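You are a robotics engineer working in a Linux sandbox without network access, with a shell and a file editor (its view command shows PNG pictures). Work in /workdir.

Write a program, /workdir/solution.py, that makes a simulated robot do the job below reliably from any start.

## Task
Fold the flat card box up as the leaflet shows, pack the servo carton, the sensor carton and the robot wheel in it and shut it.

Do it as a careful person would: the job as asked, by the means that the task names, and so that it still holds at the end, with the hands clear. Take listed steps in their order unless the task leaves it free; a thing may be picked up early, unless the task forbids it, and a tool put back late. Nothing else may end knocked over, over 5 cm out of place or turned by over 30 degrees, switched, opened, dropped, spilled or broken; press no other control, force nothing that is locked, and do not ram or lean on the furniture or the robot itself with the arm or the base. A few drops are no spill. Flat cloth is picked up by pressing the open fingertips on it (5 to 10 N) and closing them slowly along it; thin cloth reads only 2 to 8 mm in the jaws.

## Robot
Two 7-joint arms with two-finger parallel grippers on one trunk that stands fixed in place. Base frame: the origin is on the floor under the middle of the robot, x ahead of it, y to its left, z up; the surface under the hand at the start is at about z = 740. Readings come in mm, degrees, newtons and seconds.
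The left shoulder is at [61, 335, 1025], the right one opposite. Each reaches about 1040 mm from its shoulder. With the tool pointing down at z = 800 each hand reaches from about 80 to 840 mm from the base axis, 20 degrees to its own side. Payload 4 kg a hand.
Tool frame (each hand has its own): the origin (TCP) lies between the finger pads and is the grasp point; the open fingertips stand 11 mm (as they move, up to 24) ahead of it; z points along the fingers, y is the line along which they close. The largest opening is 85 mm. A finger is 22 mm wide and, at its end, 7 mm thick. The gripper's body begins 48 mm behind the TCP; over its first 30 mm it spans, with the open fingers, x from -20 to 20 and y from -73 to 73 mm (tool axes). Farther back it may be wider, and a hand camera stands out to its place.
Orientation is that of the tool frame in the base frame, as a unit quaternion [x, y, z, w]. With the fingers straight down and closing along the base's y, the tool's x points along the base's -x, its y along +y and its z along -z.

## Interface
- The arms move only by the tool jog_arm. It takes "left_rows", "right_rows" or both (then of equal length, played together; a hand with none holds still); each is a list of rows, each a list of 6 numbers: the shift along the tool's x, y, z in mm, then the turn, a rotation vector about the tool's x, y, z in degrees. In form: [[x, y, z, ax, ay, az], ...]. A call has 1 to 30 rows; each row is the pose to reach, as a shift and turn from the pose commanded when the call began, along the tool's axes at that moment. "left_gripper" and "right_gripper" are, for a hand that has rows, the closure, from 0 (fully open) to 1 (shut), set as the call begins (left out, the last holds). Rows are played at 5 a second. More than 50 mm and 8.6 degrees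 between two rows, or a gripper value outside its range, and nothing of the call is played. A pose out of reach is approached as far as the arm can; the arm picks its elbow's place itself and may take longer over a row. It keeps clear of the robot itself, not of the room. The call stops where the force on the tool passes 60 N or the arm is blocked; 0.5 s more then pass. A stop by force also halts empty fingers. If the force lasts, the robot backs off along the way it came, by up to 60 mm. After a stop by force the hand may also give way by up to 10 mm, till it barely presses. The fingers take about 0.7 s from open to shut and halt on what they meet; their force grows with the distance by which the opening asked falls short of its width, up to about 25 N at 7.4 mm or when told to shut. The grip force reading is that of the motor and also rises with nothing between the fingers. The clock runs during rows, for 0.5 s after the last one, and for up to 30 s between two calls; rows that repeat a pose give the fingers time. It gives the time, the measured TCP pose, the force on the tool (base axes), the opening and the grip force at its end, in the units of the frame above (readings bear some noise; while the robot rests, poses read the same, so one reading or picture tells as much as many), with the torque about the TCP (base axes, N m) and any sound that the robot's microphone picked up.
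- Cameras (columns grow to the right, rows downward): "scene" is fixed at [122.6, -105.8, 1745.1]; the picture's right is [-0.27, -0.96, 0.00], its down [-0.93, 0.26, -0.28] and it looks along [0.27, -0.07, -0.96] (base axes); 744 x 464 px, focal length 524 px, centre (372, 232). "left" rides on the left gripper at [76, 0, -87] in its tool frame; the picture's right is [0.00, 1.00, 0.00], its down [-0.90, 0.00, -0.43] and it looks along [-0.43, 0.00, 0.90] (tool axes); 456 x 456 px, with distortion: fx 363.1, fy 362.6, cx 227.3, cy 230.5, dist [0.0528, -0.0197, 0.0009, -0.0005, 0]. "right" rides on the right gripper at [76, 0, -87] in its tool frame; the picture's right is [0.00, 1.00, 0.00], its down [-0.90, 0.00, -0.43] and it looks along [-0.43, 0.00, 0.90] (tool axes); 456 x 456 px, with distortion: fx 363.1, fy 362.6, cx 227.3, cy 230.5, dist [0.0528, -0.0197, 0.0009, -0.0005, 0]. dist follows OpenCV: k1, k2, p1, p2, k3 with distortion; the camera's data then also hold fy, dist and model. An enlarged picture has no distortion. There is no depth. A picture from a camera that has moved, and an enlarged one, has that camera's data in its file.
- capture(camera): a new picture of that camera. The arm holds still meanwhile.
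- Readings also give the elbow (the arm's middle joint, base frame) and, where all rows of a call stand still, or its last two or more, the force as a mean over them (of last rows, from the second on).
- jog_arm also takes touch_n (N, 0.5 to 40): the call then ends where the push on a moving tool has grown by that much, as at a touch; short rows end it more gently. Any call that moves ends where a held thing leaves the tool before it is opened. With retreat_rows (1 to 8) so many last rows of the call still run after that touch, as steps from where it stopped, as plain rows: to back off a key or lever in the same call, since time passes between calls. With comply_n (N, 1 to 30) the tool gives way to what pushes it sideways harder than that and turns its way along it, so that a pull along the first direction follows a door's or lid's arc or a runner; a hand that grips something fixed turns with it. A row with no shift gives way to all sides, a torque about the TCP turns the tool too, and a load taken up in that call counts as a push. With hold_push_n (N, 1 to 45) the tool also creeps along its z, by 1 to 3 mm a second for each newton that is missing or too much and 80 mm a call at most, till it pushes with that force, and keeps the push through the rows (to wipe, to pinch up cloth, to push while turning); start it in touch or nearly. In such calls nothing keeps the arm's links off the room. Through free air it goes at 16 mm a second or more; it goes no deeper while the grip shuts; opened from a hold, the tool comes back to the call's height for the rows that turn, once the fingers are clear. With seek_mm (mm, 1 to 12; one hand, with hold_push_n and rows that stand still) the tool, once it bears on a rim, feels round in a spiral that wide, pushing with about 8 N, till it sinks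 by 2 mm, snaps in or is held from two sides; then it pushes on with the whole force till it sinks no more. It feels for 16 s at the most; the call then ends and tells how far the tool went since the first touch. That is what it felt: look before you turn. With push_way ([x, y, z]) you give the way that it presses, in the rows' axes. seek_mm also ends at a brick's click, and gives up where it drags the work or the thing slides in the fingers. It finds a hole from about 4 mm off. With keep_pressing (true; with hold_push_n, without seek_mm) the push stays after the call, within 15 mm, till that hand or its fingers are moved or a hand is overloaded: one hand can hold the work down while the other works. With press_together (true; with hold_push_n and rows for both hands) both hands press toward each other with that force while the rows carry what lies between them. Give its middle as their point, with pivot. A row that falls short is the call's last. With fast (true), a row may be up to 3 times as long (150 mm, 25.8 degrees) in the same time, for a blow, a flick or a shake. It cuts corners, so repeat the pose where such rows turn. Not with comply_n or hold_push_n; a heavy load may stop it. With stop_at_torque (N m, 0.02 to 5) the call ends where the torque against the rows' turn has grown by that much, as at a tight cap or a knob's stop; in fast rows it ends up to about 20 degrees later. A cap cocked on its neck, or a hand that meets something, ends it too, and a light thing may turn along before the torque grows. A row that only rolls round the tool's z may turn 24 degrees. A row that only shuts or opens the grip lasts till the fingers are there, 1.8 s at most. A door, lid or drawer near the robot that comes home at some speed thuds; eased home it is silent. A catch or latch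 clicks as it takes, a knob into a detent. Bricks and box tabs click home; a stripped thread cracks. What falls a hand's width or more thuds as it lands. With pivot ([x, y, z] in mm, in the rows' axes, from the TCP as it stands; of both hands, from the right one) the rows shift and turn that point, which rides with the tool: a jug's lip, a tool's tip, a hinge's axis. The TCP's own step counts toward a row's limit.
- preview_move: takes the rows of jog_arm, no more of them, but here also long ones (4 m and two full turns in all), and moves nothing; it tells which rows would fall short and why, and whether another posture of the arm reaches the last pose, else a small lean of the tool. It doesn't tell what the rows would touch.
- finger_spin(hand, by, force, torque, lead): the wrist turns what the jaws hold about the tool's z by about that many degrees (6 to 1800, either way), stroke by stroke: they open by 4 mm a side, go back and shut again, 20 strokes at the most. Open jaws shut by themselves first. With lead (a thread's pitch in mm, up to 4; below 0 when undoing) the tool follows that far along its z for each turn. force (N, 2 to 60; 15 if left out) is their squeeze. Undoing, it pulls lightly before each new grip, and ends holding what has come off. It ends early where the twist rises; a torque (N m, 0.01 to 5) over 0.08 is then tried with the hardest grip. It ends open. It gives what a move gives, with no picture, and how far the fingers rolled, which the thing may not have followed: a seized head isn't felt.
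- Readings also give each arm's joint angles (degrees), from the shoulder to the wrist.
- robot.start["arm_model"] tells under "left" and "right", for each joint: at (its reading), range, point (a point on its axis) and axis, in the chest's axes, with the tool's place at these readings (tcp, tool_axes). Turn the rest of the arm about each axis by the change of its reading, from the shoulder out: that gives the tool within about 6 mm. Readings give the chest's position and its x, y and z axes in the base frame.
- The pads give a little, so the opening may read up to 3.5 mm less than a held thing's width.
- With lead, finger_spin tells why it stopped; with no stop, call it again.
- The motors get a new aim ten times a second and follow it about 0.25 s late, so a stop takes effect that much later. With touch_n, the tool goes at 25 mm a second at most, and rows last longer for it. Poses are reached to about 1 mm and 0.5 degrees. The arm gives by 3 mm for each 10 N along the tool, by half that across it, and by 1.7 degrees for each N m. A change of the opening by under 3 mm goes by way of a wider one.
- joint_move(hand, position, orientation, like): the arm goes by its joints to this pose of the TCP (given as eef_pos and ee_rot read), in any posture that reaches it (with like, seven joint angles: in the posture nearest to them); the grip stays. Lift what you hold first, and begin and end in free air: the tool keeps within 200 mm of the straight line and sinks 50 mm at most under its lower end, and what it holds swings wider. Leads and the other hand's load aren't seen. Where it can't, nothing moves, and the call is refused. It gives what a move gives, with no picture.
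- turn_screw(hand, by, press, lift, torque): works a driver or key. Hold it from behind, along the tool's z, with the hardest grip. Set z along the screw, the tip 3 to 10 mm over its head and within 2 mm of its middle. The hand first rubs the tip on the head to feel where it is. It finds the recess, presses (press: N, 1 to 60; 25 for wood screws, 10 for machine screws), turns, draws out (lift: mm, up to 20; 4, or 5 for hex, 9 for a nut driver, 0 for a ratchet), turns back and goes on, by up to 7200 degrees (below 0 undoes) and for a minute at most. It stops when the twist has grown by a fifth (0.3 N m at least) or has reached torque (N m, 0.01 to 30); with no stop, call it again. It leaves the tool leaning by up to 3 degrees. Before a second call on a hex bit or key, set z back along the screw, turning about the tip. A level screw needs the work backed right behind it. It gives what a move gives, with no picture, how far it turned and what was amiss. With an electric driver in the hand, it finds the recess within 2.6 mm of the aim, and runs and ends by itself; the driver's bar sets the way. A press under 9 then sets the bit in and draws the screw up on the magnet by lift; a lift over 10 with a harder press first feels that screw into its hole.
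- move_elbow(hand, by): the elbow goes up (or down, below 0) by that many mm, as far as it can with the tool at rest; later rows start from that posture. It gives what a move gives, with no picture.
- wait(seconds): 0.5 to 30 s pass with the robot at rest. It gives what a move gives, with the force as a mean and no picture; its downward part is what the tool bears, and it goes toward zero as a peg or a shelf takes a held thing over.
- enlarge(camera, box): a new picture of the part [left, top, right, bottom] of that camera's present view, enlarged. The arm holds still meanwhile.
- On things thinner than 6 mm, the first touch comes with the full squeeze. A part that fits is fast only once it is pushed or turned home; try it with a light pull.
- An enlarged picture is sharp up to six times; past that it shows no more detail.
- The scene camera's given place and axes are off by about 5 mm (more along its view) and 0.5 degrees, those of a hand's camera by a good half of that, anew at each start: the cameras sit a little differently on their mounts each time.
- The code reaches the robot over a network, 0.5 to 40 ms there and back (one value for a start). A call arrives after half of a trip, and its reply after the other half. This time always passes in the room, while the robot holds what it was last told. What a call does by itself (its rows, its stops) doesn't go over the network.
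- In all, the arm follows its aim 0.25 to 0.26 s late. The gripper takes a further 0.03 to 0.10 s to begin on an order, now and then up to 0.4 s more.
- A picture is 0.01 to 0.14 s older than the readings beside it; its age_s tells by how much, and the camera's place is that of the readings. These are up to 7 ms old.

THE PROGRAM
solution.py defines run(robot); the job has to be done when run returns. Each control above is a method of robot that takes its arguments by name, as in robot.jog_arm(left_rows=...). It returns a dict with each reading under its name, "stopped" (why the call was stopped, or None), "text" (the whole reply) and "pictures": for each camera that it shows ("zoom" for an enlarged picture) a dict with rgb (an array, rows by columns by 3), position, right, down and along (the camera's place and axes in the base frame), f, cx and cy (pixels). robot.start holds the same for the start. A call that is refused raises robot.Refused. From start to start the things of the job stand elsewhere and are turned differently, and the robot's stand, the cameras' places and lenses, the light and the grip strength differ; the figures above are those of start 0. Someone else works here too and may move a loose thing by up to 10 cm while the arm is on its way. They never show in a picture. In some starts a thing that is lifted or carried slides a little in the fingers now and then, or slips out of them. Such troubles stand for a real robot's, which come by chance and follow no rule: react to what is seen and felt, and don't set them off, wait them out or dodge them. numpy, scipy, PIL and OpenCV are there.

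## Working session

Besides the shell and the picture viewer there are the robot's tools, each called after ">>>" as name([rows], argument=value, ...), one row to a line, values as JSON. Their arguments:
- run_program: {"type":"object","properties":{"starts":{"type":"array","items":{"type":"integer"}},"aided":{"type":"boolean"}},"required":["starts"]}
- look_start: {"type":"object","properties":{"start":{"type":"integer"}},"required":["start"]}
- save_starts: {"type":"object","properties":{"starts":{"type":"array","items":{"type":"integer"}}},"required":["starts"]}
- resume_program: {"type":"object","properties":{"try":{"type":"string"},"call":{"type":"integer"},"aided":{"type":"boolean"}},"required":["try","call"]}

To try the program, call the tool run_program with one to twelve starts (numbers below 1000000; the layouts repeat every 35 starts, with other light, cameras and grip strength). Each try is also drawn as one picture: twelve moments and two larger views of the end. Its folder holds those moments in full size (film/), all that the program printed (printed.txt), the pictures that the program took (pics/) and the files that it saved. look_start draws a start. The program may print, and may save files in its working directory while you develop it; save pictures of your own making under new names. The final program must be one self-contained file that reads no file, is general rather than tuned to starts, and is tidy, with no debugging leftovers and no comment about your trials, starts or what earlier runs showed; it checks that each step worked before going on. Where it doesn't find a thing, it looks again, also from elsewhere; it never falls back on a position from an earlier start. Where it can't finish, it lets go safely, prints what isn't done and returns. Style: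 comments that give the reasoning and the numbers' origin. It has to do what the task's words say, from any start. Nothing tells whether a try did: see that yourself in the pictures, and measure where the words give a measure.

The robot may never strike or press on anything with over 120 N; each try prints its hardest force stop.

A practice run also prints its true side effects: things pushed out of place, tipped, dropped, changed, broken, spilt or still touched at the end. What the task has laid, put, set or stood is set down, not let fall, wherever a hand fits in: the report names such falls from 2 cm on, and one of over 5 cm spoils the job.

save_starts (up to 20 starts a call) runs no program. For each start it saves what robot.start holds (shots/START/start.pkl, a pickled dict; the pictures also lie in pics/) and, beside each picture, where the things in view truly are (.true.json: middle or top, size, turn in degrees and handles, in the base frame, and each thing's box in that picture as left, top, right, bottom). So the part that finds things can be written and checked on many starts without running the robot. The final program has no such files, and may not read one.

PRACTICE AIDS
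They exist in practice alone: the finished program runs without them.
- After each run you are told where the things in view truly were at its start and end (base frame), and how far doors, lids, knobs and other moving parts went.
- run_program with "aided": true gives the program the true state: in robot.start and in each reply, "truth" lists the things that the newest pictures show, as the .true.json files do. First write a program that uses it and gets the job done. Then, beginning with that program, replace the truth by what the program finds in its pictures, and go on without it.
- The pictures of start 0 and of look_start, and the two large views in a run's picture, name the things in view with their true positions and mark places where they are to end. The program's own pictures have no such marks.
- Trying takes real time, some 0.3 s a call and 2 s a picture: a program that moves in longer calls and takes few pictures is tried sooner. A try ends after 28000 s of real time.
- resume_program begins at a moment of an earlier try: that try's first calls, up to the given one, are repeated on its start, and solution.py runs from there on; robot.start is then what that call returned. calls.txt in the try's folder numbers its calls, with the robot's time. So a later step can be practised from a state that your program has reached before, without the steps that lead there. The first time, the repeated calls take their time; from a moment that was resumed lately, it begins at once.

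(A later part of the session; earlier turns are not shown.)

>>> run_program(starts=[2,17,5,33], aided=true)

```text
start 2: the program ran to its end; ended at 864 s after 436 calls; force stops 0; side effects: none; picture: runs/045_start2/film.png
truly, at the start (base frame, mm): flat card box middle [425.0, -216.0, 741.0], turned -177.0 degrees; servo carton middle [411.0, 88.0, 752.0], turned 141.0 degrees; flat card box inside top [425.0, -217.0, 743.0], turned -177.0 degrees; sensor carton middle [248.0, -61.0, 750.0], turned -115.0 degrees; robot wheel middle [561.0, 141.0, 750.0], turned 131.0 degrees; flat card box left side middle [543.0, -210.0, 741.0], turned to 0.0 degrees (shut 90.0, open 0.0); box leaflet middle [697.0, -174.0, 873.0], turned -86.0 degrees; flat card box left back ear middle [548.0, -317.0, 741.0], turned to 0.0 degrees (shut 90.0, open 0.0); flat card box back wall middle [430.0, -324.0, 741.0], turned to -0.0 degrees (shut 90.0, open 0.0); flat card box left front ear middle [538.0, -103.0, 741.0], turned to -0.0 degrees (shut 90.0, open 0.0); flat card box front wall middle [420.0, -107.0, 741.0], turned to -0.0 degrees (shut 90.0, open 0.0); flat card box wall top middle [419.0, -78.0, 741.0], turned to -0.0 degrees (shut 90.0, open 0.0); flat card box right side middle [307.0, -221.0, 741.0], turned to 0.0 degrees (shut 90.0, open 0.0); flat card box lid middle [435.0, -427.0, 741.0], turned to 0.0 degrees (shut 90.0, open 0.0); flat card box left lid wing middle [543.0, -425.0, 741.0], turned to 0.0 degrees (shut 90.0, open 0.0); flat card box right back ear middle [312.0, -329.0, 741.0], turned to 0.0 degrees (shut 90.0, open 0.0)
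truly, at the end (base frame, mm): flat card box wall top middle [354.0, 106.0, 794.0], turned to 93.4 degrees (shut 90.0, open 0.0); flat card box front wall middle [353.0, 109.0, 768.0], turned to 89.5 degrees (shut 90.0, open 0.0); flat card box inner wall middle [354.0, 102.0, 768.0], turned to 85.8 degrees (shut 90.0, open 0.0); flat card box lid middle [355.0, 20.0, 792.0], turned to 94.2 degrees (shut 90.0, open 0.0); flat card box lid flap middle [354.0, 98.0, 767.0], turned to 85.6 degrees (shut 90.0, open 0.0); flat card box left lid wing middle [438.0, 25.0, 772.0], turned to 100.1 degrees (shut 90.0, open 0.0); flat card box right lid wing middle [272.0, 22.0, 772.0], turned to 99.9 degrees (shut 90.0, open 0.0); flat card box left side middle [447.0, 29.0, 768.0], turned to 89.9 degrees (shut 90.0, open 0.0); flat card box right side middle [264.0, 26.0, 768.0], turned to 90.8 degrees (shut 90.0, open 0.0); flat card box back wall middle [357.0, -55.0, 768.0], turned to 87.8 degrees (shut 90.0, open 0.0); box leaflet middle [697.0, -174.0, 873.0], turned -86.0 degrees
truly, parts that move: flat card box left side turns from 90 (shut) to 0 (open) degrees: 0 at the start, 0 to 158.2 on the way, 89.9 at the end; flat card box left back ear turns from 90 (shut) to 0 (open) degrees: 0 at the start, -69.3 to 163.4 on the way, 89.5 at the end; flat card box back wall turns from 90 (shut) to 0 (open) degrees: -0 at the start, -0.9 to 91.2 on the way, 87.8 at the end; flat card box left front ear turns from 90 (shut) to 0 (open) degrees: -0 at the start, -69.4 to 163.1 on the way, 89.6 at the end; flat card box front wall turns from 90 (shut) to 0 (open) degrees: -0 at the start, -0.1 to 90.5 on the way, 89.5 at the end; flat card box wall top turns from 90 (shut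) to 0 (open) degrees: -0 at the start, -1.3 to 98.6 on the way, 93.4 at the end; flat card box right side turns from 90 (shut) to 0 (open) degrees: 0 at the start, 0 to 159.1 on the way, 90.8 at the end; flat card box lid turns from 90 (shut) to 0 (open) degrees: 0 at the start, -0.5 to 94.2 on the way, 94.2 at the end
#188 t380 Trying to roll the front wall over: the front wall is at 1 degrees.
#211 t424 Trying to roll the front wall over: the front wall is at 2 degrees.
#234 t467 Trying to roll the front wall over: the front wall is at 1 degrees.
#436 t864 The box is folded, packed and shut.

start 17: the program ran to its end; ended at 728 s after 366 calls; force stops 0; side effects: none; picture: runs/045_start17/film.png
truly, at the start (base frame, mm): flat card box middle [385.0, -188.0, 742.0], turned 172.0 degrees; servo carton middle [343.0, 168.0, 752.0], turned -73.0 degrees; flat card box inside top [384.0, -190.0, 743.0], turned 172.0 degrees; sensor carton middle [620.0, 65.0, 750.0], turned -103.0 degrees; robot wheel middle [588.0, 156.0, 750.0], turned -66.0 degrees; box leaflet middle [713.0, -240.0, 873.0], turned -88.0 degrees; flat card box left side middle [502.0, -205.0, 742.0], turned to -0.0 degrees (shut 90.0, open 0.0); flat card box left front ear middle [516.0, -98.0, 742.0], turned to -0.0 degrees (shut 90.0, open 0.0); flat card box left back ear middle [487.0, -311.0, 742.0], turned to -0.0 degrees (shut 90.0, open 0.0); flat card box front wall middle [400.0, -81.0, 742.0], turned to 0.0 degrees (shut 90.0, open 0.0); flat card box back wall middle [370.0, -295.0, 742.0], turned to -0.1 degrees (shut 90.0, open 0.0); flat card box wall top middle [404.0, -51.0, 742.0], turned to -0.0 degrees (shut 90.0, open 0.0); flat card box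 inner wall middle [408.0, -22.0, 742.0], turned to 0.0 degrees (shut 90.0, open 0.0); flat card box left lid wing middle [461.0, -416.0, 741.0], turned to -0.0 degrees (shut 90.0, open 0.0); marker pen middle [864.0, -80.0, 963.0], turned 90.0 degrees; flat card box right side middle [268.0, -172.0, 742.0], turned to -0.0 degrees (shut 90.0, open 0.0)
truly, at the end (base frame, mm): flat card box wall top middle [389.0, 87.0, 794.0], turned to 93.8 degrees (shut 90.0, open 0.0); flat card box front wall middle [389.0, 91.0, 768.0], turned to 89.5 degrees (shut 90.0, open 0.0); flat card box inner wall middle [389.0, 83.0, 768.0], turned to 85.5 degrees (shut 90.0, open 0.0); flat card box lid middle [387.0, 2.0, 792.0], turned to 94.3 degrees (shut 90.0, open 0.0); flat card box lid flap middle [389.0, 79.0, 767.0], turned to 85.5 degrees (shut 90.0, open 0.0); flat card box right lid wing middle [303.0, 6.0, 771.0], turned to 100.0 degrees (shut 90.0, open 0.0); flat card box left lid wing middle [470.0, 2.0, 771.0], turned to 100.1 degrees (shut 90.0, open 0.0); flat card box right side middle [296.0, 11.0, 768.0], turned to 90.7 degrees (shut 90.0, open 0.0); flat card box left side middle [479.0, 6.0, 768.0], turned to 89.8 degrees (shut 90.0, open 0.0); flat card box back wall middle [385.0, -74.0, 768.0], turned to 87.9 degrees (shut 90.0, open 0.0); box leaflet middle [713.0, -240.0, 873.0], turned -88.0 degrees
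truly, parts that move: flat card box left side turns from 90 (shut) to 0 (open) degrees: -0 at the start, -0 to 157.9 on the way, 89.8 at the end; flat card box left front ear turns from 90 (shut) to 0 (open) degrees: -0 at the start, -68.5 to 160.8 on the way, 89.6 at the end; flat card box left back ear turns from 90 (shut) to 0 (open) degrees: -0 at the start, -68.4 to 163.8 on the way, 90.2 at the end; flat card box front wall turns from 90 (shut) to 0 (open) degrees: 0 at the start, -0.1 to 90.5 on the way, 89.5 at the end; flat card box back wall turns from 90 (shut) to 0 (open) degrees: -0.1 at the start, -0.8 to 91.3 on the way, 87.9 at the end; flat card box wall top turns from 90 (shut) to 0 (open) degrees: -0 at the start, -0 to 98.5 on the way, 93.8 at the end; flat card box inner wall turns from 90 (shut) to 0 (open) degrees: 0 at the start, 0 to 108.9 on the way, 85.5 at the end; flat card box left lid wing turns from 90 (shut) to 0 (open) degrees: -0 at the start, -0 to 172 on the way, 100.1 at the end
#366 t728 The box is folded, packed and shut.

start 5: the program ran to its end; ended at 1083 s after 639 calls; force stops 0; side effects: none; picture: runs/045_start5/film.png
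truly, at the start (base frame, mm): flat card box middle [447.0, -262.0, 742.0], turned -14.0 degrees; servo carton middle [321.0, 111.0, 752.0], turned 34.0 degrees; flat card box inside top [448.0, -261.0, 743.0], turned -14.0 degrees; sensor carton middle [409.0, 95.0, 750.0], turned 11.0 degrees; robot wheel middle [548.0, 188.0, 750.0], turned 25.0 degrees; flat card box right front ear middle [537.0, -395.0, 742.0], turned to -0.0 degrees (shut 90.0, open 0.0); flat card box lid flap middle [520.0, 39.0, 741.0], turned to -0.0 degrees (shut 90.0, open 0.0); flat card box right side middle [562.0, -290.0, 742.0], turned to -0.0 degrees (shut 90.0, open 0.0); flat card box front wall middle [422.0, -368.0, 742.0], turned to 0.0 degrees (shut 90.0, open 0.0); flat card box wall top middle [415.0, -397.0, 742.0], turned to -0.0 degrees (shut 90.0, open 0.0); flat card box left lid wing middle [393.0, -29.0, 741.0], turned to -0.0 degrees (shut 90.0, open 0.0); flat card box inner wall middle [408.0, -425.0, 742.0], turned to 0.0 degrees (shut 90.0, open 0.0); flat card box lid middle [497.0, -57.0, 741.0], turned to 0.1 degrees (shut 90.0, open 0.0); flat card box right back ear middle [587.0, -185.0, 742.0], turned to -0.0 degrees (shut 90.0, open 0.0); flat card box back wall middle [473.0, -157.0, 742.0], turned to -0.1 degrees (shut 90.0, open 0.0); flat card box left front ear middle [307.0, -339.0, 742.0], turned to -0.0 degrees (shut 90.0, open 0.0)
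truly, at the end (base frame, mm): flat card box wall top middle [402.0, 93.0, 795.0], turned to 90.3 degrees (shut 90.0, open 0.0); flat card box front wall middle [402.0, 96.0, 768.0], turned to 89.5 degrees (shut 90.0, open 0.0); flat card box inner wall middle [402.0, 89.0, 768.0], turned to 89.0 degrees (shut 90.0, open 0.0); flat card box lid middle [406.0, 9.0, 791.0], turned to 92.6 degrees (shut 90.0, open 0.0); flat card box lid flap middle [402.0, 85.0, 766.0], turned to 87.5 degrees (shut 90.0, open 0.0); flat card box right lid wing middle [322.0, 8.0, 771.0], turned to 99.9 degrees (shut 90.0, open 0.0); flat card box left lid wing middle [489.0, 15.0, 771.0], turned to 100.0 degrees (shut 90.0, open 0.0); flat card box right side middle [314.0, 10.0, 768.0], turned to 90.8 degrees (shut 90.0, open 0.0); flat card box left side middle [497.0, 18.0, 768.0], turned to 89.5 degrees (shut 90.0, open 0.0); flat card box back wall middle [409.0, -67.0, 768.0], turned to 89.9 degrees (shut 90.0, open 0.0); box leaflet middle [744.0, -102.0, 873.0], turned -92.0 degrees
truly, parts that move: flat card box right front ear turns from 90 (shut) to 0 (open) degrees: -0 at the start, -73.7 to 162.7 on the way, 89.6 at the end; flat card box lid flap turns from 90 (shut) to 0 (open) degrees: -0 at the start, -0 to 120.2 on the way, 87.5 at the end; flat card box right side turns from 90 (shut) to 0 (open) degrees: -0 at the start, -0 to 159.6 on the way, 90.8 at the end; flat card box front wall turns from 90 (shut) to 0 (open) degrees: 0 at the start, -0.1 to 90.5 on the way, 89.5 at the end; flat card box wall top turns from 90 (shut) to 0 (open) degrees: -0 at the start, -0 to 98.2 on the way, 90.3 at the end; flat card box left lid wing turns from 90 (shut) to 0 (open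) degrees: -0 at the start, -0 to 172 on the way, 100 at the end; flat card box inner wall turns from 90 (shut) to 0 (open) degrees: 0 at the start, 0 to 109.4 on the way, 89 at the end; flat card box lid turns from 90 (shut) to 0 (open) degrees: 0.1 at the start, -0.5 to 92.6 on the way, 92.6 at the end
#277 t395 Trying to place the blank: the blank does not come to its place.
#639 t1083 The box is folded, packed and shut.

start 33: the program ran to its end; ended at 547 s after 287 calls; force stops 0; side effects: none; picture: runs/045_start33/film.png
truly, at the start (base frame, mm): flat card box middle [579.0, -106.0, 741.0], turned -122.0 degrees; servo carton middle [349.0, -13.0, 752.0], turned -33.0 degrees; flat card box inside top [580.0, -107.0, 743.0], turned -122.0 degrees; sensor carton middle [517.0, 64.0, 753.0], turned -95.0 degrees; robot wheel middle [620.0, 176.0, 750.0], turned -18.0 degrees; flat card box right front ear middle [425.0, -150.0, 741.0], turned to -0.0 degrees (shut 90.0, open 0.0); flat card box right side middle [517.0, -206.0, 741.0], turned to -0.0 degrees (shut 90.0, open 0.0); flat card box left front ear middle [549.0, 51.0, 741.0], turned to -0.0 degrees (shut 90.0, open 0.0); flat card box front wall middle [487.0, -49.0, 741.0], turned to -0.0 degrees (shut 90.0, open 0.0); flat card box wall top middle [461.0, -33.0, 741.0], turned to 0.0 degrees (shut 90.0, open 0.0); flat card box inner wall middle [436.0, -18.0, 741.0], turned to 0.0 degrees (shut 90.0, open 0.0); flat card box right back ear middle [608.0, -263.0, 741.0], turned to 0.0 degrees (shut 90.0, open 0.0); flat card box left side middle [641.0, -5.0, 741.0], turned to -0.0 degrees (shut 90.0, open 0.0); flat card box back wall middle [671.0, -163.0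, 741.0], turned to -0.0 degrees (shut 90.0, open 0.0)
truly, at the end (base frame, mm): flat card box middle [455.0, 9.0, 741.0], turned -165.0 degrees; servo carton middle [715.0, 325.0, 752.0], turned -150.0 degrees; flat card box inside top [456.0, 7.0, 743.0], turned -165.0 degrees; sensor carton middle [669.0, 279.0, 750.0], turned -90.0 degrees; robot wheel middle [620.0, 176.0, 750.0], turned -18.0 degrees; flat card box left front ear middle [496.0, 101.0, 769.0], turned to 89.4 degrees (shut 90.0, open 0.0); flat card box right front ear middle [376.0, 69.0, 767.0], turned to 89.0 degrees (shut 90.0, open 0.0); flat card box front wall middle [428.0, 114.0, 742.0], turned to 0.7 degrees (shut 90.0, open 0.0); flat card box lid middle [509.0, -195.0, 742.0], turned to -0.3 degrees (shut 90.0, open 0.0); flat card box wall top middle [420.0, 143.0, 742.0], turned to -0.4 degrees (shut 90.0, open 0.0); flat card box inner wall middle [413.0, 171.0, 742.0], turned to -1.0 degrees (shut 90.0, open 0.0); flat card box left side middle [544.0, 33.0, 768.0], turned to 88.6 degrees (shut 90.0, open 0.0); flat card box right side middle [367.0, -14.0, 768.0], turned to 91.1 degrees (shut 90.0, open 0.0); flat card box lid flap middle [535.0, -290.0, 742.0], turned to 0.0 degrees (shut 90.0, open 0.0); flat card box right lid wing middle [406.0, -226.0, 742.0], turned to 0.5 degrees (shut 90.0, open 0.0); flat card box left lid wing middle [614.0, -171.0, 742.0], turned to 0.5 degrees (shut 90.0, open 0.0)
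truly, parts that move: flat card box right front ear turns from 90 (shut) to 0 (open) degrees: -0 at the start, -70.6 to 162.1 on the way, 89 at the end; flat card box right side turns from 90 (shut) to 0 (open) degrees: -0 at the start, -0 to 158.6 on the way, 91.1 at the end; flat card box left front ear turns from 90 (shut) to 0 (open) degrees: -0 at the start, -60.3 to 162.7 on the way, 89.4 at the end; flat card box front wall turns from 90 (shut) to 0 (open) degrees: -0 at the start, -0.1 to 1.1 on the way, 0.7 at the end; flat card box wall top turns from 90 (shut) to 0 (open) degrees: 0 at the start, -1.2 to 0.8 on the way, -0.4 at the end; flat card box inner wall turns from 90 (shut) to 0 (open) degrees: 0 at the start, -1.3 to 0 on the way, -1 at the end; flat card box right back ear turns from 90 (shut) to 0 (open) degrees: 0 at the start, -70.6 to 162.9 on the way, 89.6 at the end; flat card box left side turns from 90 (shut) to 0 (open) degrees: -0 at the start, -0 to 155.5 on the way, 88.6 at the end
#218 t418 Trying to roll the front wall over: the front wall is at 1 degrees.
#241 t461 Trying to roll the front wall over: the front wall is at 1 degrees.
#264 t504 Trying to roll the front wall over: the front wall is at 1 degrees.
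#287 t547 Trying to roll the front wall over: the front wall is at 1 degrees.
#287 t547 Not done: roll the front wall over; lock the inner wall; raise the back wall; fold the wings in; fold the flap in; set the tray on its floor; pack the servo carton; pack the sensor carton; pack the robot wheel; shut the lid.
```

```bash
cd /workdir; for s in 2 33 17 5; do echo == $s; grep -A11 "##### roll" runs/045_start$s/log.txt | tail -8 | cut -c1-170; done; grep "pry<action\|pry<roll" runs/045_start2/log.txt | tail -4;  grep "pry" runs/045_start2/log.txt | tail -5 | cut -c1-170; grep -h "^== " runs/045_start17/log.txt | tail -22 | cut -c1-260
```

```text
== 2
#169 t341 pinned<floor_pinned R[ 0.8 51.5  6.7] F[ 2.   1.8 35.8] w0
#170 t343 roll_front<_run_code L[  -0.7 -209.2  120.4] F[ 0.5 -0.2 -0.2] w0
#171 t345 pry<roll_front L[  -1.  -209.5    9.3] F[ 0.2 -0.8  0.1] w0
#172 t347 pry<roll_front L[   0.1 -209.6    0.2] F[-0.5 -1.   0. ] w0
#173 t348 pry<roll_front L[  -0.7 -204.4    0.5] F[ -0.7 -12.7  -0. ] w0
#174 t352 pry<roll_front L[  -0.2 -174.2   70.8] F[ 0.1  0.1 -0.1] w0 wt -1 iw -1
#175 t355 pry<roll_front L[  -0.1 -210.5   21.1] F[-0.1 -0.3 -0.3] w0
#176 t356 roll_front<_run_code L[   0.1 -210.7    4.3] F[-0.2  0.7 -0.4] w0
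== 33
#199 t379 pinned<floor_pinned R[ 0.6 49.6  6.6] F[ 1.3  0.8 35.7] w0
#200 t381 roll_front<_run_code L[  -0.8 -210.3  120.7] F[-0.1 -0.3 -0.6] w0
#201 t383 pry<roll_front L[   0.3 -209.6    9.6] F[ 1.   0.8 -0.1] w0
#202 t384 pry<roll_front L[  -0.6 -209.3    1. ] F[ 0.7  0.  -0.6] w0
#203 t385 pry<roll_front L[  -0.9 -203.     0.5] F[ -0.8 -12.7   1.2] w0 wt 0
#204 t390 pry<roll_front L[  -1.6 -171.5   72.6] F[-0.4 -0.  -0. ] w0 fw 1 wt -1 iw -1
#205 t393 pry<roll_front L[  -0.5 -209.7   21.9] F[ 0.4 -0.2  0. ] w0
#206 t394 roll_front<_run_code L[   1.  -208.1    4.2] F[-0.4  0.   0. ] w0
== 17
#168 t329 pinned<floor_pinned R[-0.3 50.8  6.7] F[-0.3 -0.2 33.8] w0
#169 t330 roll_front<_run_code L[   0.5 -210.2  121.8] F[-0.2  0.1 -0.2] w0
#170 t333 pry<roll_front L[  -0.2 -208.5    7.9] F[-0.1 -1.1  0.3] w0
#171 t334 pry<roll_front L[   0.3 -208.6   -0.1] F[ 0.4  0.2 -0.1] w0
#172 t335 pry<roll_front L[  -0.1 -202.8    0. ] F[ -0.1 -13.    0.1] w0
#173 t339 pry<roll_front L[  -0.4 -173.7   71.9] F[ 1.1 -3.   0.7] w0 fw 30 wt 12 iw 11
#174 t342 pry<roll_front L[  -1.3 -210.1   22.9] F[ 0.2 -0.3  0.5] w0 fw 10 wt 0 iw 1
#175 t343 roll_front<_run_code L[  -0.4 -208.5    6.7] F[-0.   0.4 -0.1] w0
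== 5
#441 t672 pinned<floor_pinned R[-0.3 49.8  6.6] F[ 0.4  1.  34.8] w0
#442 t674 roll_front<_run_code L[  -0.7 -210.6  119.3] F[ 0.3  0.3 -0.9] w0
#443 t675 pry<roll_front L[   0.8 -209.6    6.6] F[1.7 0.3 0.5] w0
#444 t676 pry<roll_front L[  -0.2 -210.     0. ] F[ 0.4 -0.3  2. ] w0
#445 t677 pry<roll_front L[  -0.4 -203.1   -0.3] F[  1.  -10.5   2. ] w0
#446 t682 pry<roll_front L[  -0.3 -174.4   71.4] F[-0.1 -2.9  0.5] w0 fw 30 wt 12 iw 11
#447 t684 pry<roll_front L[   1.1 -209.4   21. ] F[ 0.9  0.2 -0.2] w0 fw 10 wt 0 iw 1
#448 t685 roll_front<_run_code L[   0.2 -210.3    4.5] F[ 0.6 -0.3  0. ] w0
#241 t476 pry<roll_front L[  -0.6 -206.5    0.1] F[-0.2 -0.5  0.2] w0
#242 t478 pry<roll_front L[  -0.1 -203.6   -0.2] F[ -0.9 -15.   -0.1] w0 wt 0
#243 t482 pry<roll_front L[   0.2 -173.9   70.7] F[-0.2 -3.3  0.4] w0 fw 26 wt 19 iw 11
#244 t484 pry<roll_front L[  -0.8 -209.    23.6] F[ 0.6 -0.2 -0.3] w0 fw 7 wt 6 iw 0
#342 t698 pry<bend R[  0.6 349.6   6.6] F[-0.4  0.6 -0.5] w0
#343 t700 pry<bend R[ -0.3 349.2  -0.1] F[0.7 0.5 2.4] w0
#344 t701 pry<bend R[  0.  342.8   0.1] F[ 0.2 11.4  0.1] w0
#345 t704 pry<bend R[  0.  332.1  29.6] F[-0.2  7.8  2.2] w0 fla 42
#346 t706 pry<bend R[  0.4 347.9   8.6] F[ 0.4 -0.2  0.4] w0 fla 18
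== look pose [392.5 -28.5 175. ] err [ 0.5  0.6 -0. ] q 1.0 
== look pose [388.1   2.3 177. ] err [ 0.9 -0.3  0. ] q 1.0 
== look pose [388.    2.4 177.1] err [ 1.1 -0.4  0.1] q 1.0 
== look pose [384.6   8.3 178.5] err [ 0.4 -0.3 -0.5] q 1.0 
== look pose [384.6   8.5 178.5] err [ 0.4 -0.5 -0.5] q 1.0  rob[-7.  -0.3]
== calibrate pose [385.3   8.4 178.5] err [-0.2 -0.4 -0.5] q 1.0  rob[-7.  -0.3]
== look pose [384.5   8.3 178.2] err [ 0.5 -0.3  0.2] q 1.0 ns 91/91 nbe -39/-38 nfe -38/-38 fs 90/90 fbe -35/-35 ffe -35/-35 rob[-5.1  0.6]
== look pose [385.6   7.2 178.1] err [ 0.4 -0.2  0.1] q 1.0 ns 79/78 nbe 91/93 nfe 93/91 fs 80/79 fbe 92/90 ffe 89/89 rob[-3.6  0.7]
== look pose [385.7   7.4 178.1] err [ 0.3 -0.4  0.1] q 1.0 ns 93/92 nbe 91/93 nfe 93/91 fs 91/91 fbe 92/90 ffe 89/89 rob[-2.8 -0.5]
== look pose [385.5   6.6 178.2] err [0.5 0.5 0.2] q 0.99 fw 51/51 wt 28/56 iw 64/32 ns 93/91 nbe 91/93 nfe 93/89 fs 91/90 fbe 92/90 ffe 89/89 rob[-5.  -0.6]
== look pose [385.7   7.  178.3] err [ 0.3 -0.   0.3] q 1.0 fw 91/90 wt 89/95 iw 90/84 ns 93/91 nbe 91/93 nfe 93/90 fs 91/90 fbe 92/90 ffe 89/90 rob[-4.1 -0.7]
== look pose [385.3   7.3 178.4] err [ 0.3 -0.6  0.4] q 1.0 fw 91/90 wt 89/94 iw 90/85 bw 35/35 ns 93/91 nbe 91/92 nfe 93/90 fs 91/90 fbe 92/89 ffe 89/90 til 35/35 rob[-3.6 -0. ]
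== look pose [385.4   7.8 178.4] err [ 0.2 -0.1  0.4] q 0.99 fw 91/90 wt 89/94 iw 90/86 bw 35/35 ns 93/91 nw 101/100 nbe 91/92 nfe 93/90 fs 91/90 fw 101/100 fbe 92/89 ffe 89/90 til 35/35 rob[-4.7  0.1]
== look pose [385.4   6.9 178.4] err [1.  0.9 0.4] q 1.0 fw 91/90 wt 89/94 iw 90/86 bw 34/35 fla 69/68 ns 93/91 nw 101/100 nbe 91/92 nfe 93/90 fs 91/90 fw 101/100 fbe 92/89 ffe 89/90 til 34/35 rob[-4.  -0.2]
== look pose [385.6   8.  178.3] err [ 0.4 -0.   0.3] q 1.0 fw 91/90 wt 89/94 iw 90/86 bw 36/35 fla 69/68 ns 93/91 nw 101/100 nbe 91/92 nfe 93/90 fs 91/90 fw 101/100 fbe 92/89 ffe 89/90 rob[-4.1  0. ]
== sees pose [385.6   8.  178.3] err [ 0.4 -0.   0.3] q 1.0 fw 91/90 wt 89/94 iw 90/86 bw 36/36 fla 69/68 ns 93/91 nw 101/100 nbe 91/92 nfe 93/90 fs 91/90 fw 101/100 fbe 92/89 ffe 89/90
== sees pose [385.6   8.  178.3] err [ 0.4 -0.   0.3] q 1.0 fw 91/90 wt 89/94 iw 90/86 bw 36/36 fla 69/68 ns 93/91 nw 101/100 nbe 91/92 nfe 93/90 fs 91/90 fw 101/100 fbe 92/89 ffe 89/90
== sees pose [385.6   8.  178.3] err [ 0.4 -0.   0.3] q 1.0 fw 91/90 wt 89/94 iw 90/86 bw 36/36 fla 69/68 ns 93/91 nw 101/100 nbe 91/92 nfe 93/90 fs 91/90 fw 101/100 fbe 92/89 ffe 89/90
== sees pose [385.6   8.  178.3] err [ 0.4 -0.   0.3] q 1.0 fw 91/90 wt 89/94 iw 90/86 bw 36/36 fla 69/68 ns 93/91 nw 101/100 nbe 91/92 nfe 93/90 fs 91/90 fw 101/100 fbe 92/89 ffe 89/90
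== sees pose [385.6   8.  178.3] err [ 0.4 -0.   0.3] q 1.0 fw 91/90 wt 89/94 iw 90/86 bw 36/36 fla 69/68 ns 93/91 nw 101/100 nbe 91/92 nfe 93/90 fs 91/90 fw 101/100 fbe 92/89 ffe 89/90
== sees pose [385.6   8.  178.3] err [ 0.4 -0.   0.3] q 1.0 fw 91/90 wt 89/94 iw 90/86 bw 36/36 fla 69/68 ns 93/91 nw 101/100 nbe 91/92 nfe 93/90 fs 91/90 fw 101/100 fbe 92/89 ffe 89/90 ser[2.6 8.4] sen[0.7 4.1]
== look pose [386.4   9.3 178.4] err [ 0.6 -0.3 -0.6] q 0.99 fw 91/90 wt 89/94 iw 90/86 bw 88/88 lid 89/94 fla 88/86 ns 93/91 nw 101/100 nbe 91/91 nfe 93/90 fs 91/90 fw 101/100 fbe 92/90 ffe 89/90 ser[1.6 7.4] sen[-0.3  3.1]
```

View /workdir/runs/045_start5/film.png

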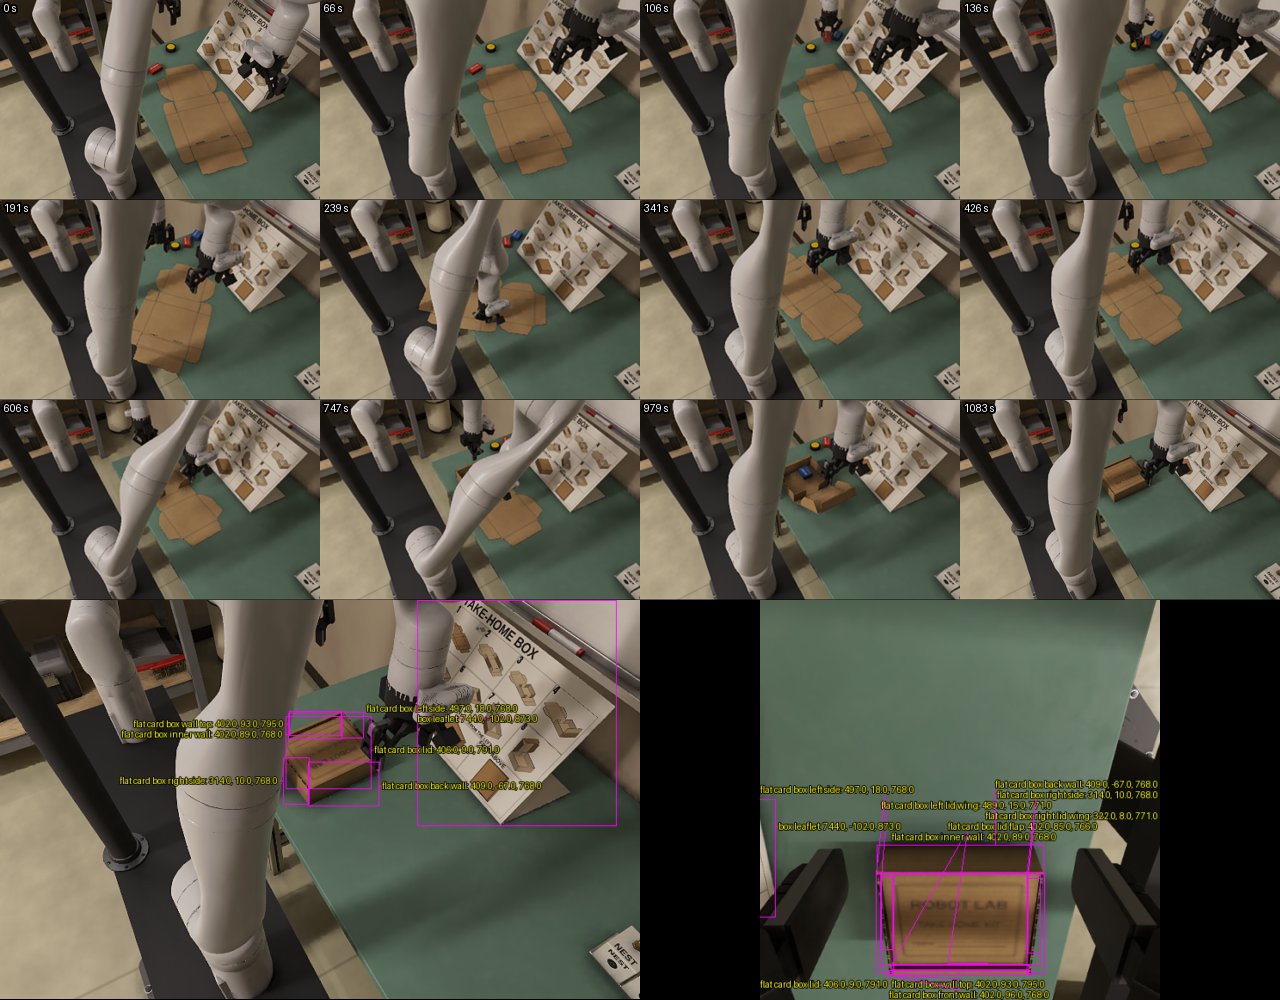

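```bash
cd /workdir && ls && wc -l p/*.py
```

```text
p
pics
runs
shots
solution.py
start0
w
   77 p/a_head.py
  112 p/b_model.py
  223 p/c_see.py
  238 p/d_arms.py
  185 p/e_plan.py
   85 p/f_scene.py
  126 p/g_carry.py
  362 p/h_fold.py
   56 p/i_run.py
 1464 total
```

```bash
cd /workdir && cat p/a_head.py p/b_model.py
```

```text
"""Fold a flat card mailer box, pack two cartons and a wheel in it, and shut the lid.

The job goes like this:
  1. Look over the table, set aside the parts that are in the way, and slide the flat blank to a
     place where both arms reach all of it.
  2. Fold it in the leaflet's order. One shut gripper pins the card down while the other works as
     a finger. Card springs back to a little over half of the angle it was bent to, so a panel that
     has to stand upright by itself is first bent nearly flat the other way.
  3. Pack the three parts, swing the lid over, tuck its flap in and press it shut.

Lengths are in mm, angles in degrees, forces in N. The box frame has its origin on the table under
the middle of the box's floor; x runs across the blank, y toward the lid, z up. At the working
place +x is the side near the robot, the left hand has the front end and the right hand the lid.
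"""
import re
from collections import namedtuple
from contextlib import contextmanager
from functools import partial

import cv2
import numpy as np
from scipy.optimize import least_squares
from scipy.spatial.transform import Rotation

TABLE_Z = 740.0  # height of the table top, from the task
CARD = 3.0       # thickness of the card; the creases hinge in its middle


class Snag(Exception):
    """One go at a step went wrong; the step may be tried again."""


# ---------------------------------------------------------------- small geometry

def vec(*values):
    return np.array(values, float)


def heading(degrees):
    """Cosine and sine of an angle, as a vector."""
    return vec(np.cos(np.radians(degrees)), np.sin(np.radians(degrees)))


def wrap(degrees):
    return (degrees + 180.0) % 360.0 - 180.0


def excess(values):
    """Sum of the positive values along the last axis."""
    return np.maximum(values, 0).sum(axis=-1)


def turn(axis, degrees):
    """Rotation matrix about an axis."""
    axis = np.asarray(axis, float)
    return cv2.Rodrigues(axis / np.linalg.norm(axis) * np.radians(degrees))[0]


def placed(points, pose):
    """Points (x, y) of a thing's own frame, for the thing at pose (x, y, yaw) or at many poses."""
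    (px, py), (x, y, yaw) = np.asarray(points, float).T, np.moveaxis(np.asarray(pose, float), -1, 0)[..., None]
    c, s = heading(yaw)
    return np.stack([x + c * px - s * py, y + s * px + c * py], axis=-1)


def rectangle(x0, x1, y0, y1):
    return np.array([(x0, y0), (x1, y0), (x1, y1), (x0, y1)], float)


def filled(shape, polygons):
    """Mask of polygons given in pixels, drawn to a sixteenth of a pixel."""
    mask = np.zeros(shape, np.uint8)
    for polygon in polygons:
        cv2.fillPoly(mask, [np.round(np.clip(polygon, -4000, 4000) * 16).astype(np.int32)], 1, shift=4)
    return mask


# ---------------------------------------------------------------- the box and the parts

# Creases and edges of the blank in the box frame, measured on top views of it.
HALF_WIDTH = 91.5   # floor's middle to the side creases
HALF_DEPTH = 81.5   # floor's middle to the front and back creases
WALL = 53.2         # height of a wall, crease to crease
EAR_CREASE = 78.2
FRONT_EDGE = 192.0  # floor's middle to the inner wall's free edge, between its tabs
LID_CREASE = HALF_DEPTH + WALL
LID_HALF_WIDTH = 87.3
FLAP_CREASE = 287.7
WING = 44.4         # crease to free edge
FLAP = 44.8


def blank_panels():
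    """name: (parent, a point of the crease, the way from there to the free edge, outline)."""
    def mirrored(half):
        return np.array(half + [(-x, y) for x, y in half[::-1]], float)

    side = np.array([(91.5, -78.5), (144.7, -78.5), (144.7, 78.5), (91.5, 78.5)])
    ear = np.array([(94.5, 78.2), (142.5, 78.2), (142.5, 118), (132.5, 137.7), (94.5, 137.7)])
    wing = np.array([(87.3, 141), (96, 142.5), (105, 148.5), (114, 158), (123, 172), (131.7, 190),
                     (131.7, 264), (87.3, 281)])
    panels = {
        "floor": (None, None, None, mirrored([(91.5, -81.5), (91.5, 81.5)])),
        "front wall": ("floor", (0, -HALF_DEPTH), (0, -1), mirrored([(92.7, -81.5), (92.7, -134.7)])),
        "wall top": ("front wall", (0, -134.7), (0, -1), mirrored([(88.5, -134.7), (88.5, -141.4)])),
        "inner wall": ("wall top", (0, -141.4), (0, -1), mirrored(
            [(88.5, -141.4), (85.5, -192), (67, -192), (66, -195), (34, -195), (33, -192)])),
        "back wall": ("floor", (0, HALF_DEPTH), (0, 1), mirrored([(91.5, 81.5), (91.5, 134.7)])),
        "lid": ("back wall", (0, LID_CREASE), (0, 1), mirrored([(87.3, 134.7), (87.3, 287.7)])),
        "flap": ("lid", (0, FLAP_CREASE), (0, 1), mirrored([(82.3, 287.7), (70.5, 332.5)])),
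    }
    for name, sx in (("near", 1), ("far", -1)):
        panels[f"{name} side"] = ("floor", (sx * HALF_WIDTH, 0), (sx, 0), side * (sx, 1))
        panels[f"{name} wing"] = ("lid", (sx * LID_HALF_WIDTH, 0), (sx, 0), wing * (sx, 1))
        for end, sy in (("back", 1), ("front", -1)):
            panels[f"{name} {end} ear"] = (f"{name} side", (0, sy * EAR_CREASE), (0, sy), ear * (sx, sy))
    return panels


PANELS = blank_panels()
FLAT_BLANK = [outline for _, _, _, outline in PANELS.values()]

# Length, width and height of the parts, measured on pictures of them.
PARTS = {"servo carton": (58.0, 44.0, 24.0), "sensor carton": (62.0, 36.0, 20.0),
         "robot wheel": (55.0, 55.0, 20.0)}
WHEEL = "robot wheel"
HUB_RADIUS = 21.0  # the wheel is found by its yellow hub; its tyre is as dark as a shadow


def edge_samples(outline, spacing=7.0):
    """Points along an outline, each with a second one 1 mm on and a third on the card's face."""
    rows = []
    for a, b in zip(outline, np.roll(outline, -1, axis=0)):
        length = np.linalg.norm(b - a)
        for s in np.arange(spacing / 2, length - 2, spacing):
            p, q = a + (b - a) * s / length, a + (b - a) * (s + 1) / length
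            rows.append([(*p, CARD / 2), (*q, CARD / 2), (*p, CARD)])
    return np.array(rows)


EDGE_SAMPLES = {name: edge_samples(panel[3]) for name, panel in PANELS.items()}


class Box:
    """What is known of the box: its place, the angle of each crease (0 = flat), and its tilt.

    Tilt is the angle by which the whole box is rocked back about the floor's back crease.
    """

    def __init__(self, pose):
        self.state = dict.fromkeys([*PANELS, "tilt"], 0.0)
        self.state.update(x=pose[0], y=pose[1], yaw=pose[2])

    @property
    def pose(self):
        return vec(self.state["x"], self.state["y"], self.state["yaw"])

    @property
    def origin(self):
        return vec(self.state["x"], self.state["y"], TABLE_Z)

    @property
    def axes(self):
        return turn((0, 0, 1), self.state["yaw"])

    def frames(self, changes=()):
        """For each panel the rotation and shift from the flat blank to the base frame."""
        state = {**self.state, **dict(changes)}

        def hinged(frame, point, way, angle):
            rotation, pivot = turn((way[1], -way[0], 0), angle), vec(*point, CARD / 2)
            return frame[0] @ rotation, frame[0] @ (pivot - rotation @ pivot) + frame[1]

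        lying = turn((0, 0, 1), state["yaw"]), vec(state["x"], state["y"], TABLE_Z)
        frames = {"floor": hinged(lying, (0, HALF_DEPTH), (0, -1), state["tilt"])}
        for name, (parent, point, way, _) in PANELS.items():
            if parent:
                frames[name] = hinged(frames[parent], point, way, state[name])
        return frames

    def outlines(self, changes=()):
        return [np.insert(PANELS[name][3], 2, CARD / 2, axis=1) @ rotation.T + shift
                for name, (rotation, shift) in self.frames(changes).items()]

    def edges(self, changes=()):
        return np.concatenate([EDGE_SAMPLES[name] @ rotation.T + shift
                               for name, (rotation, shift) in self.frames(changes).items()])
```

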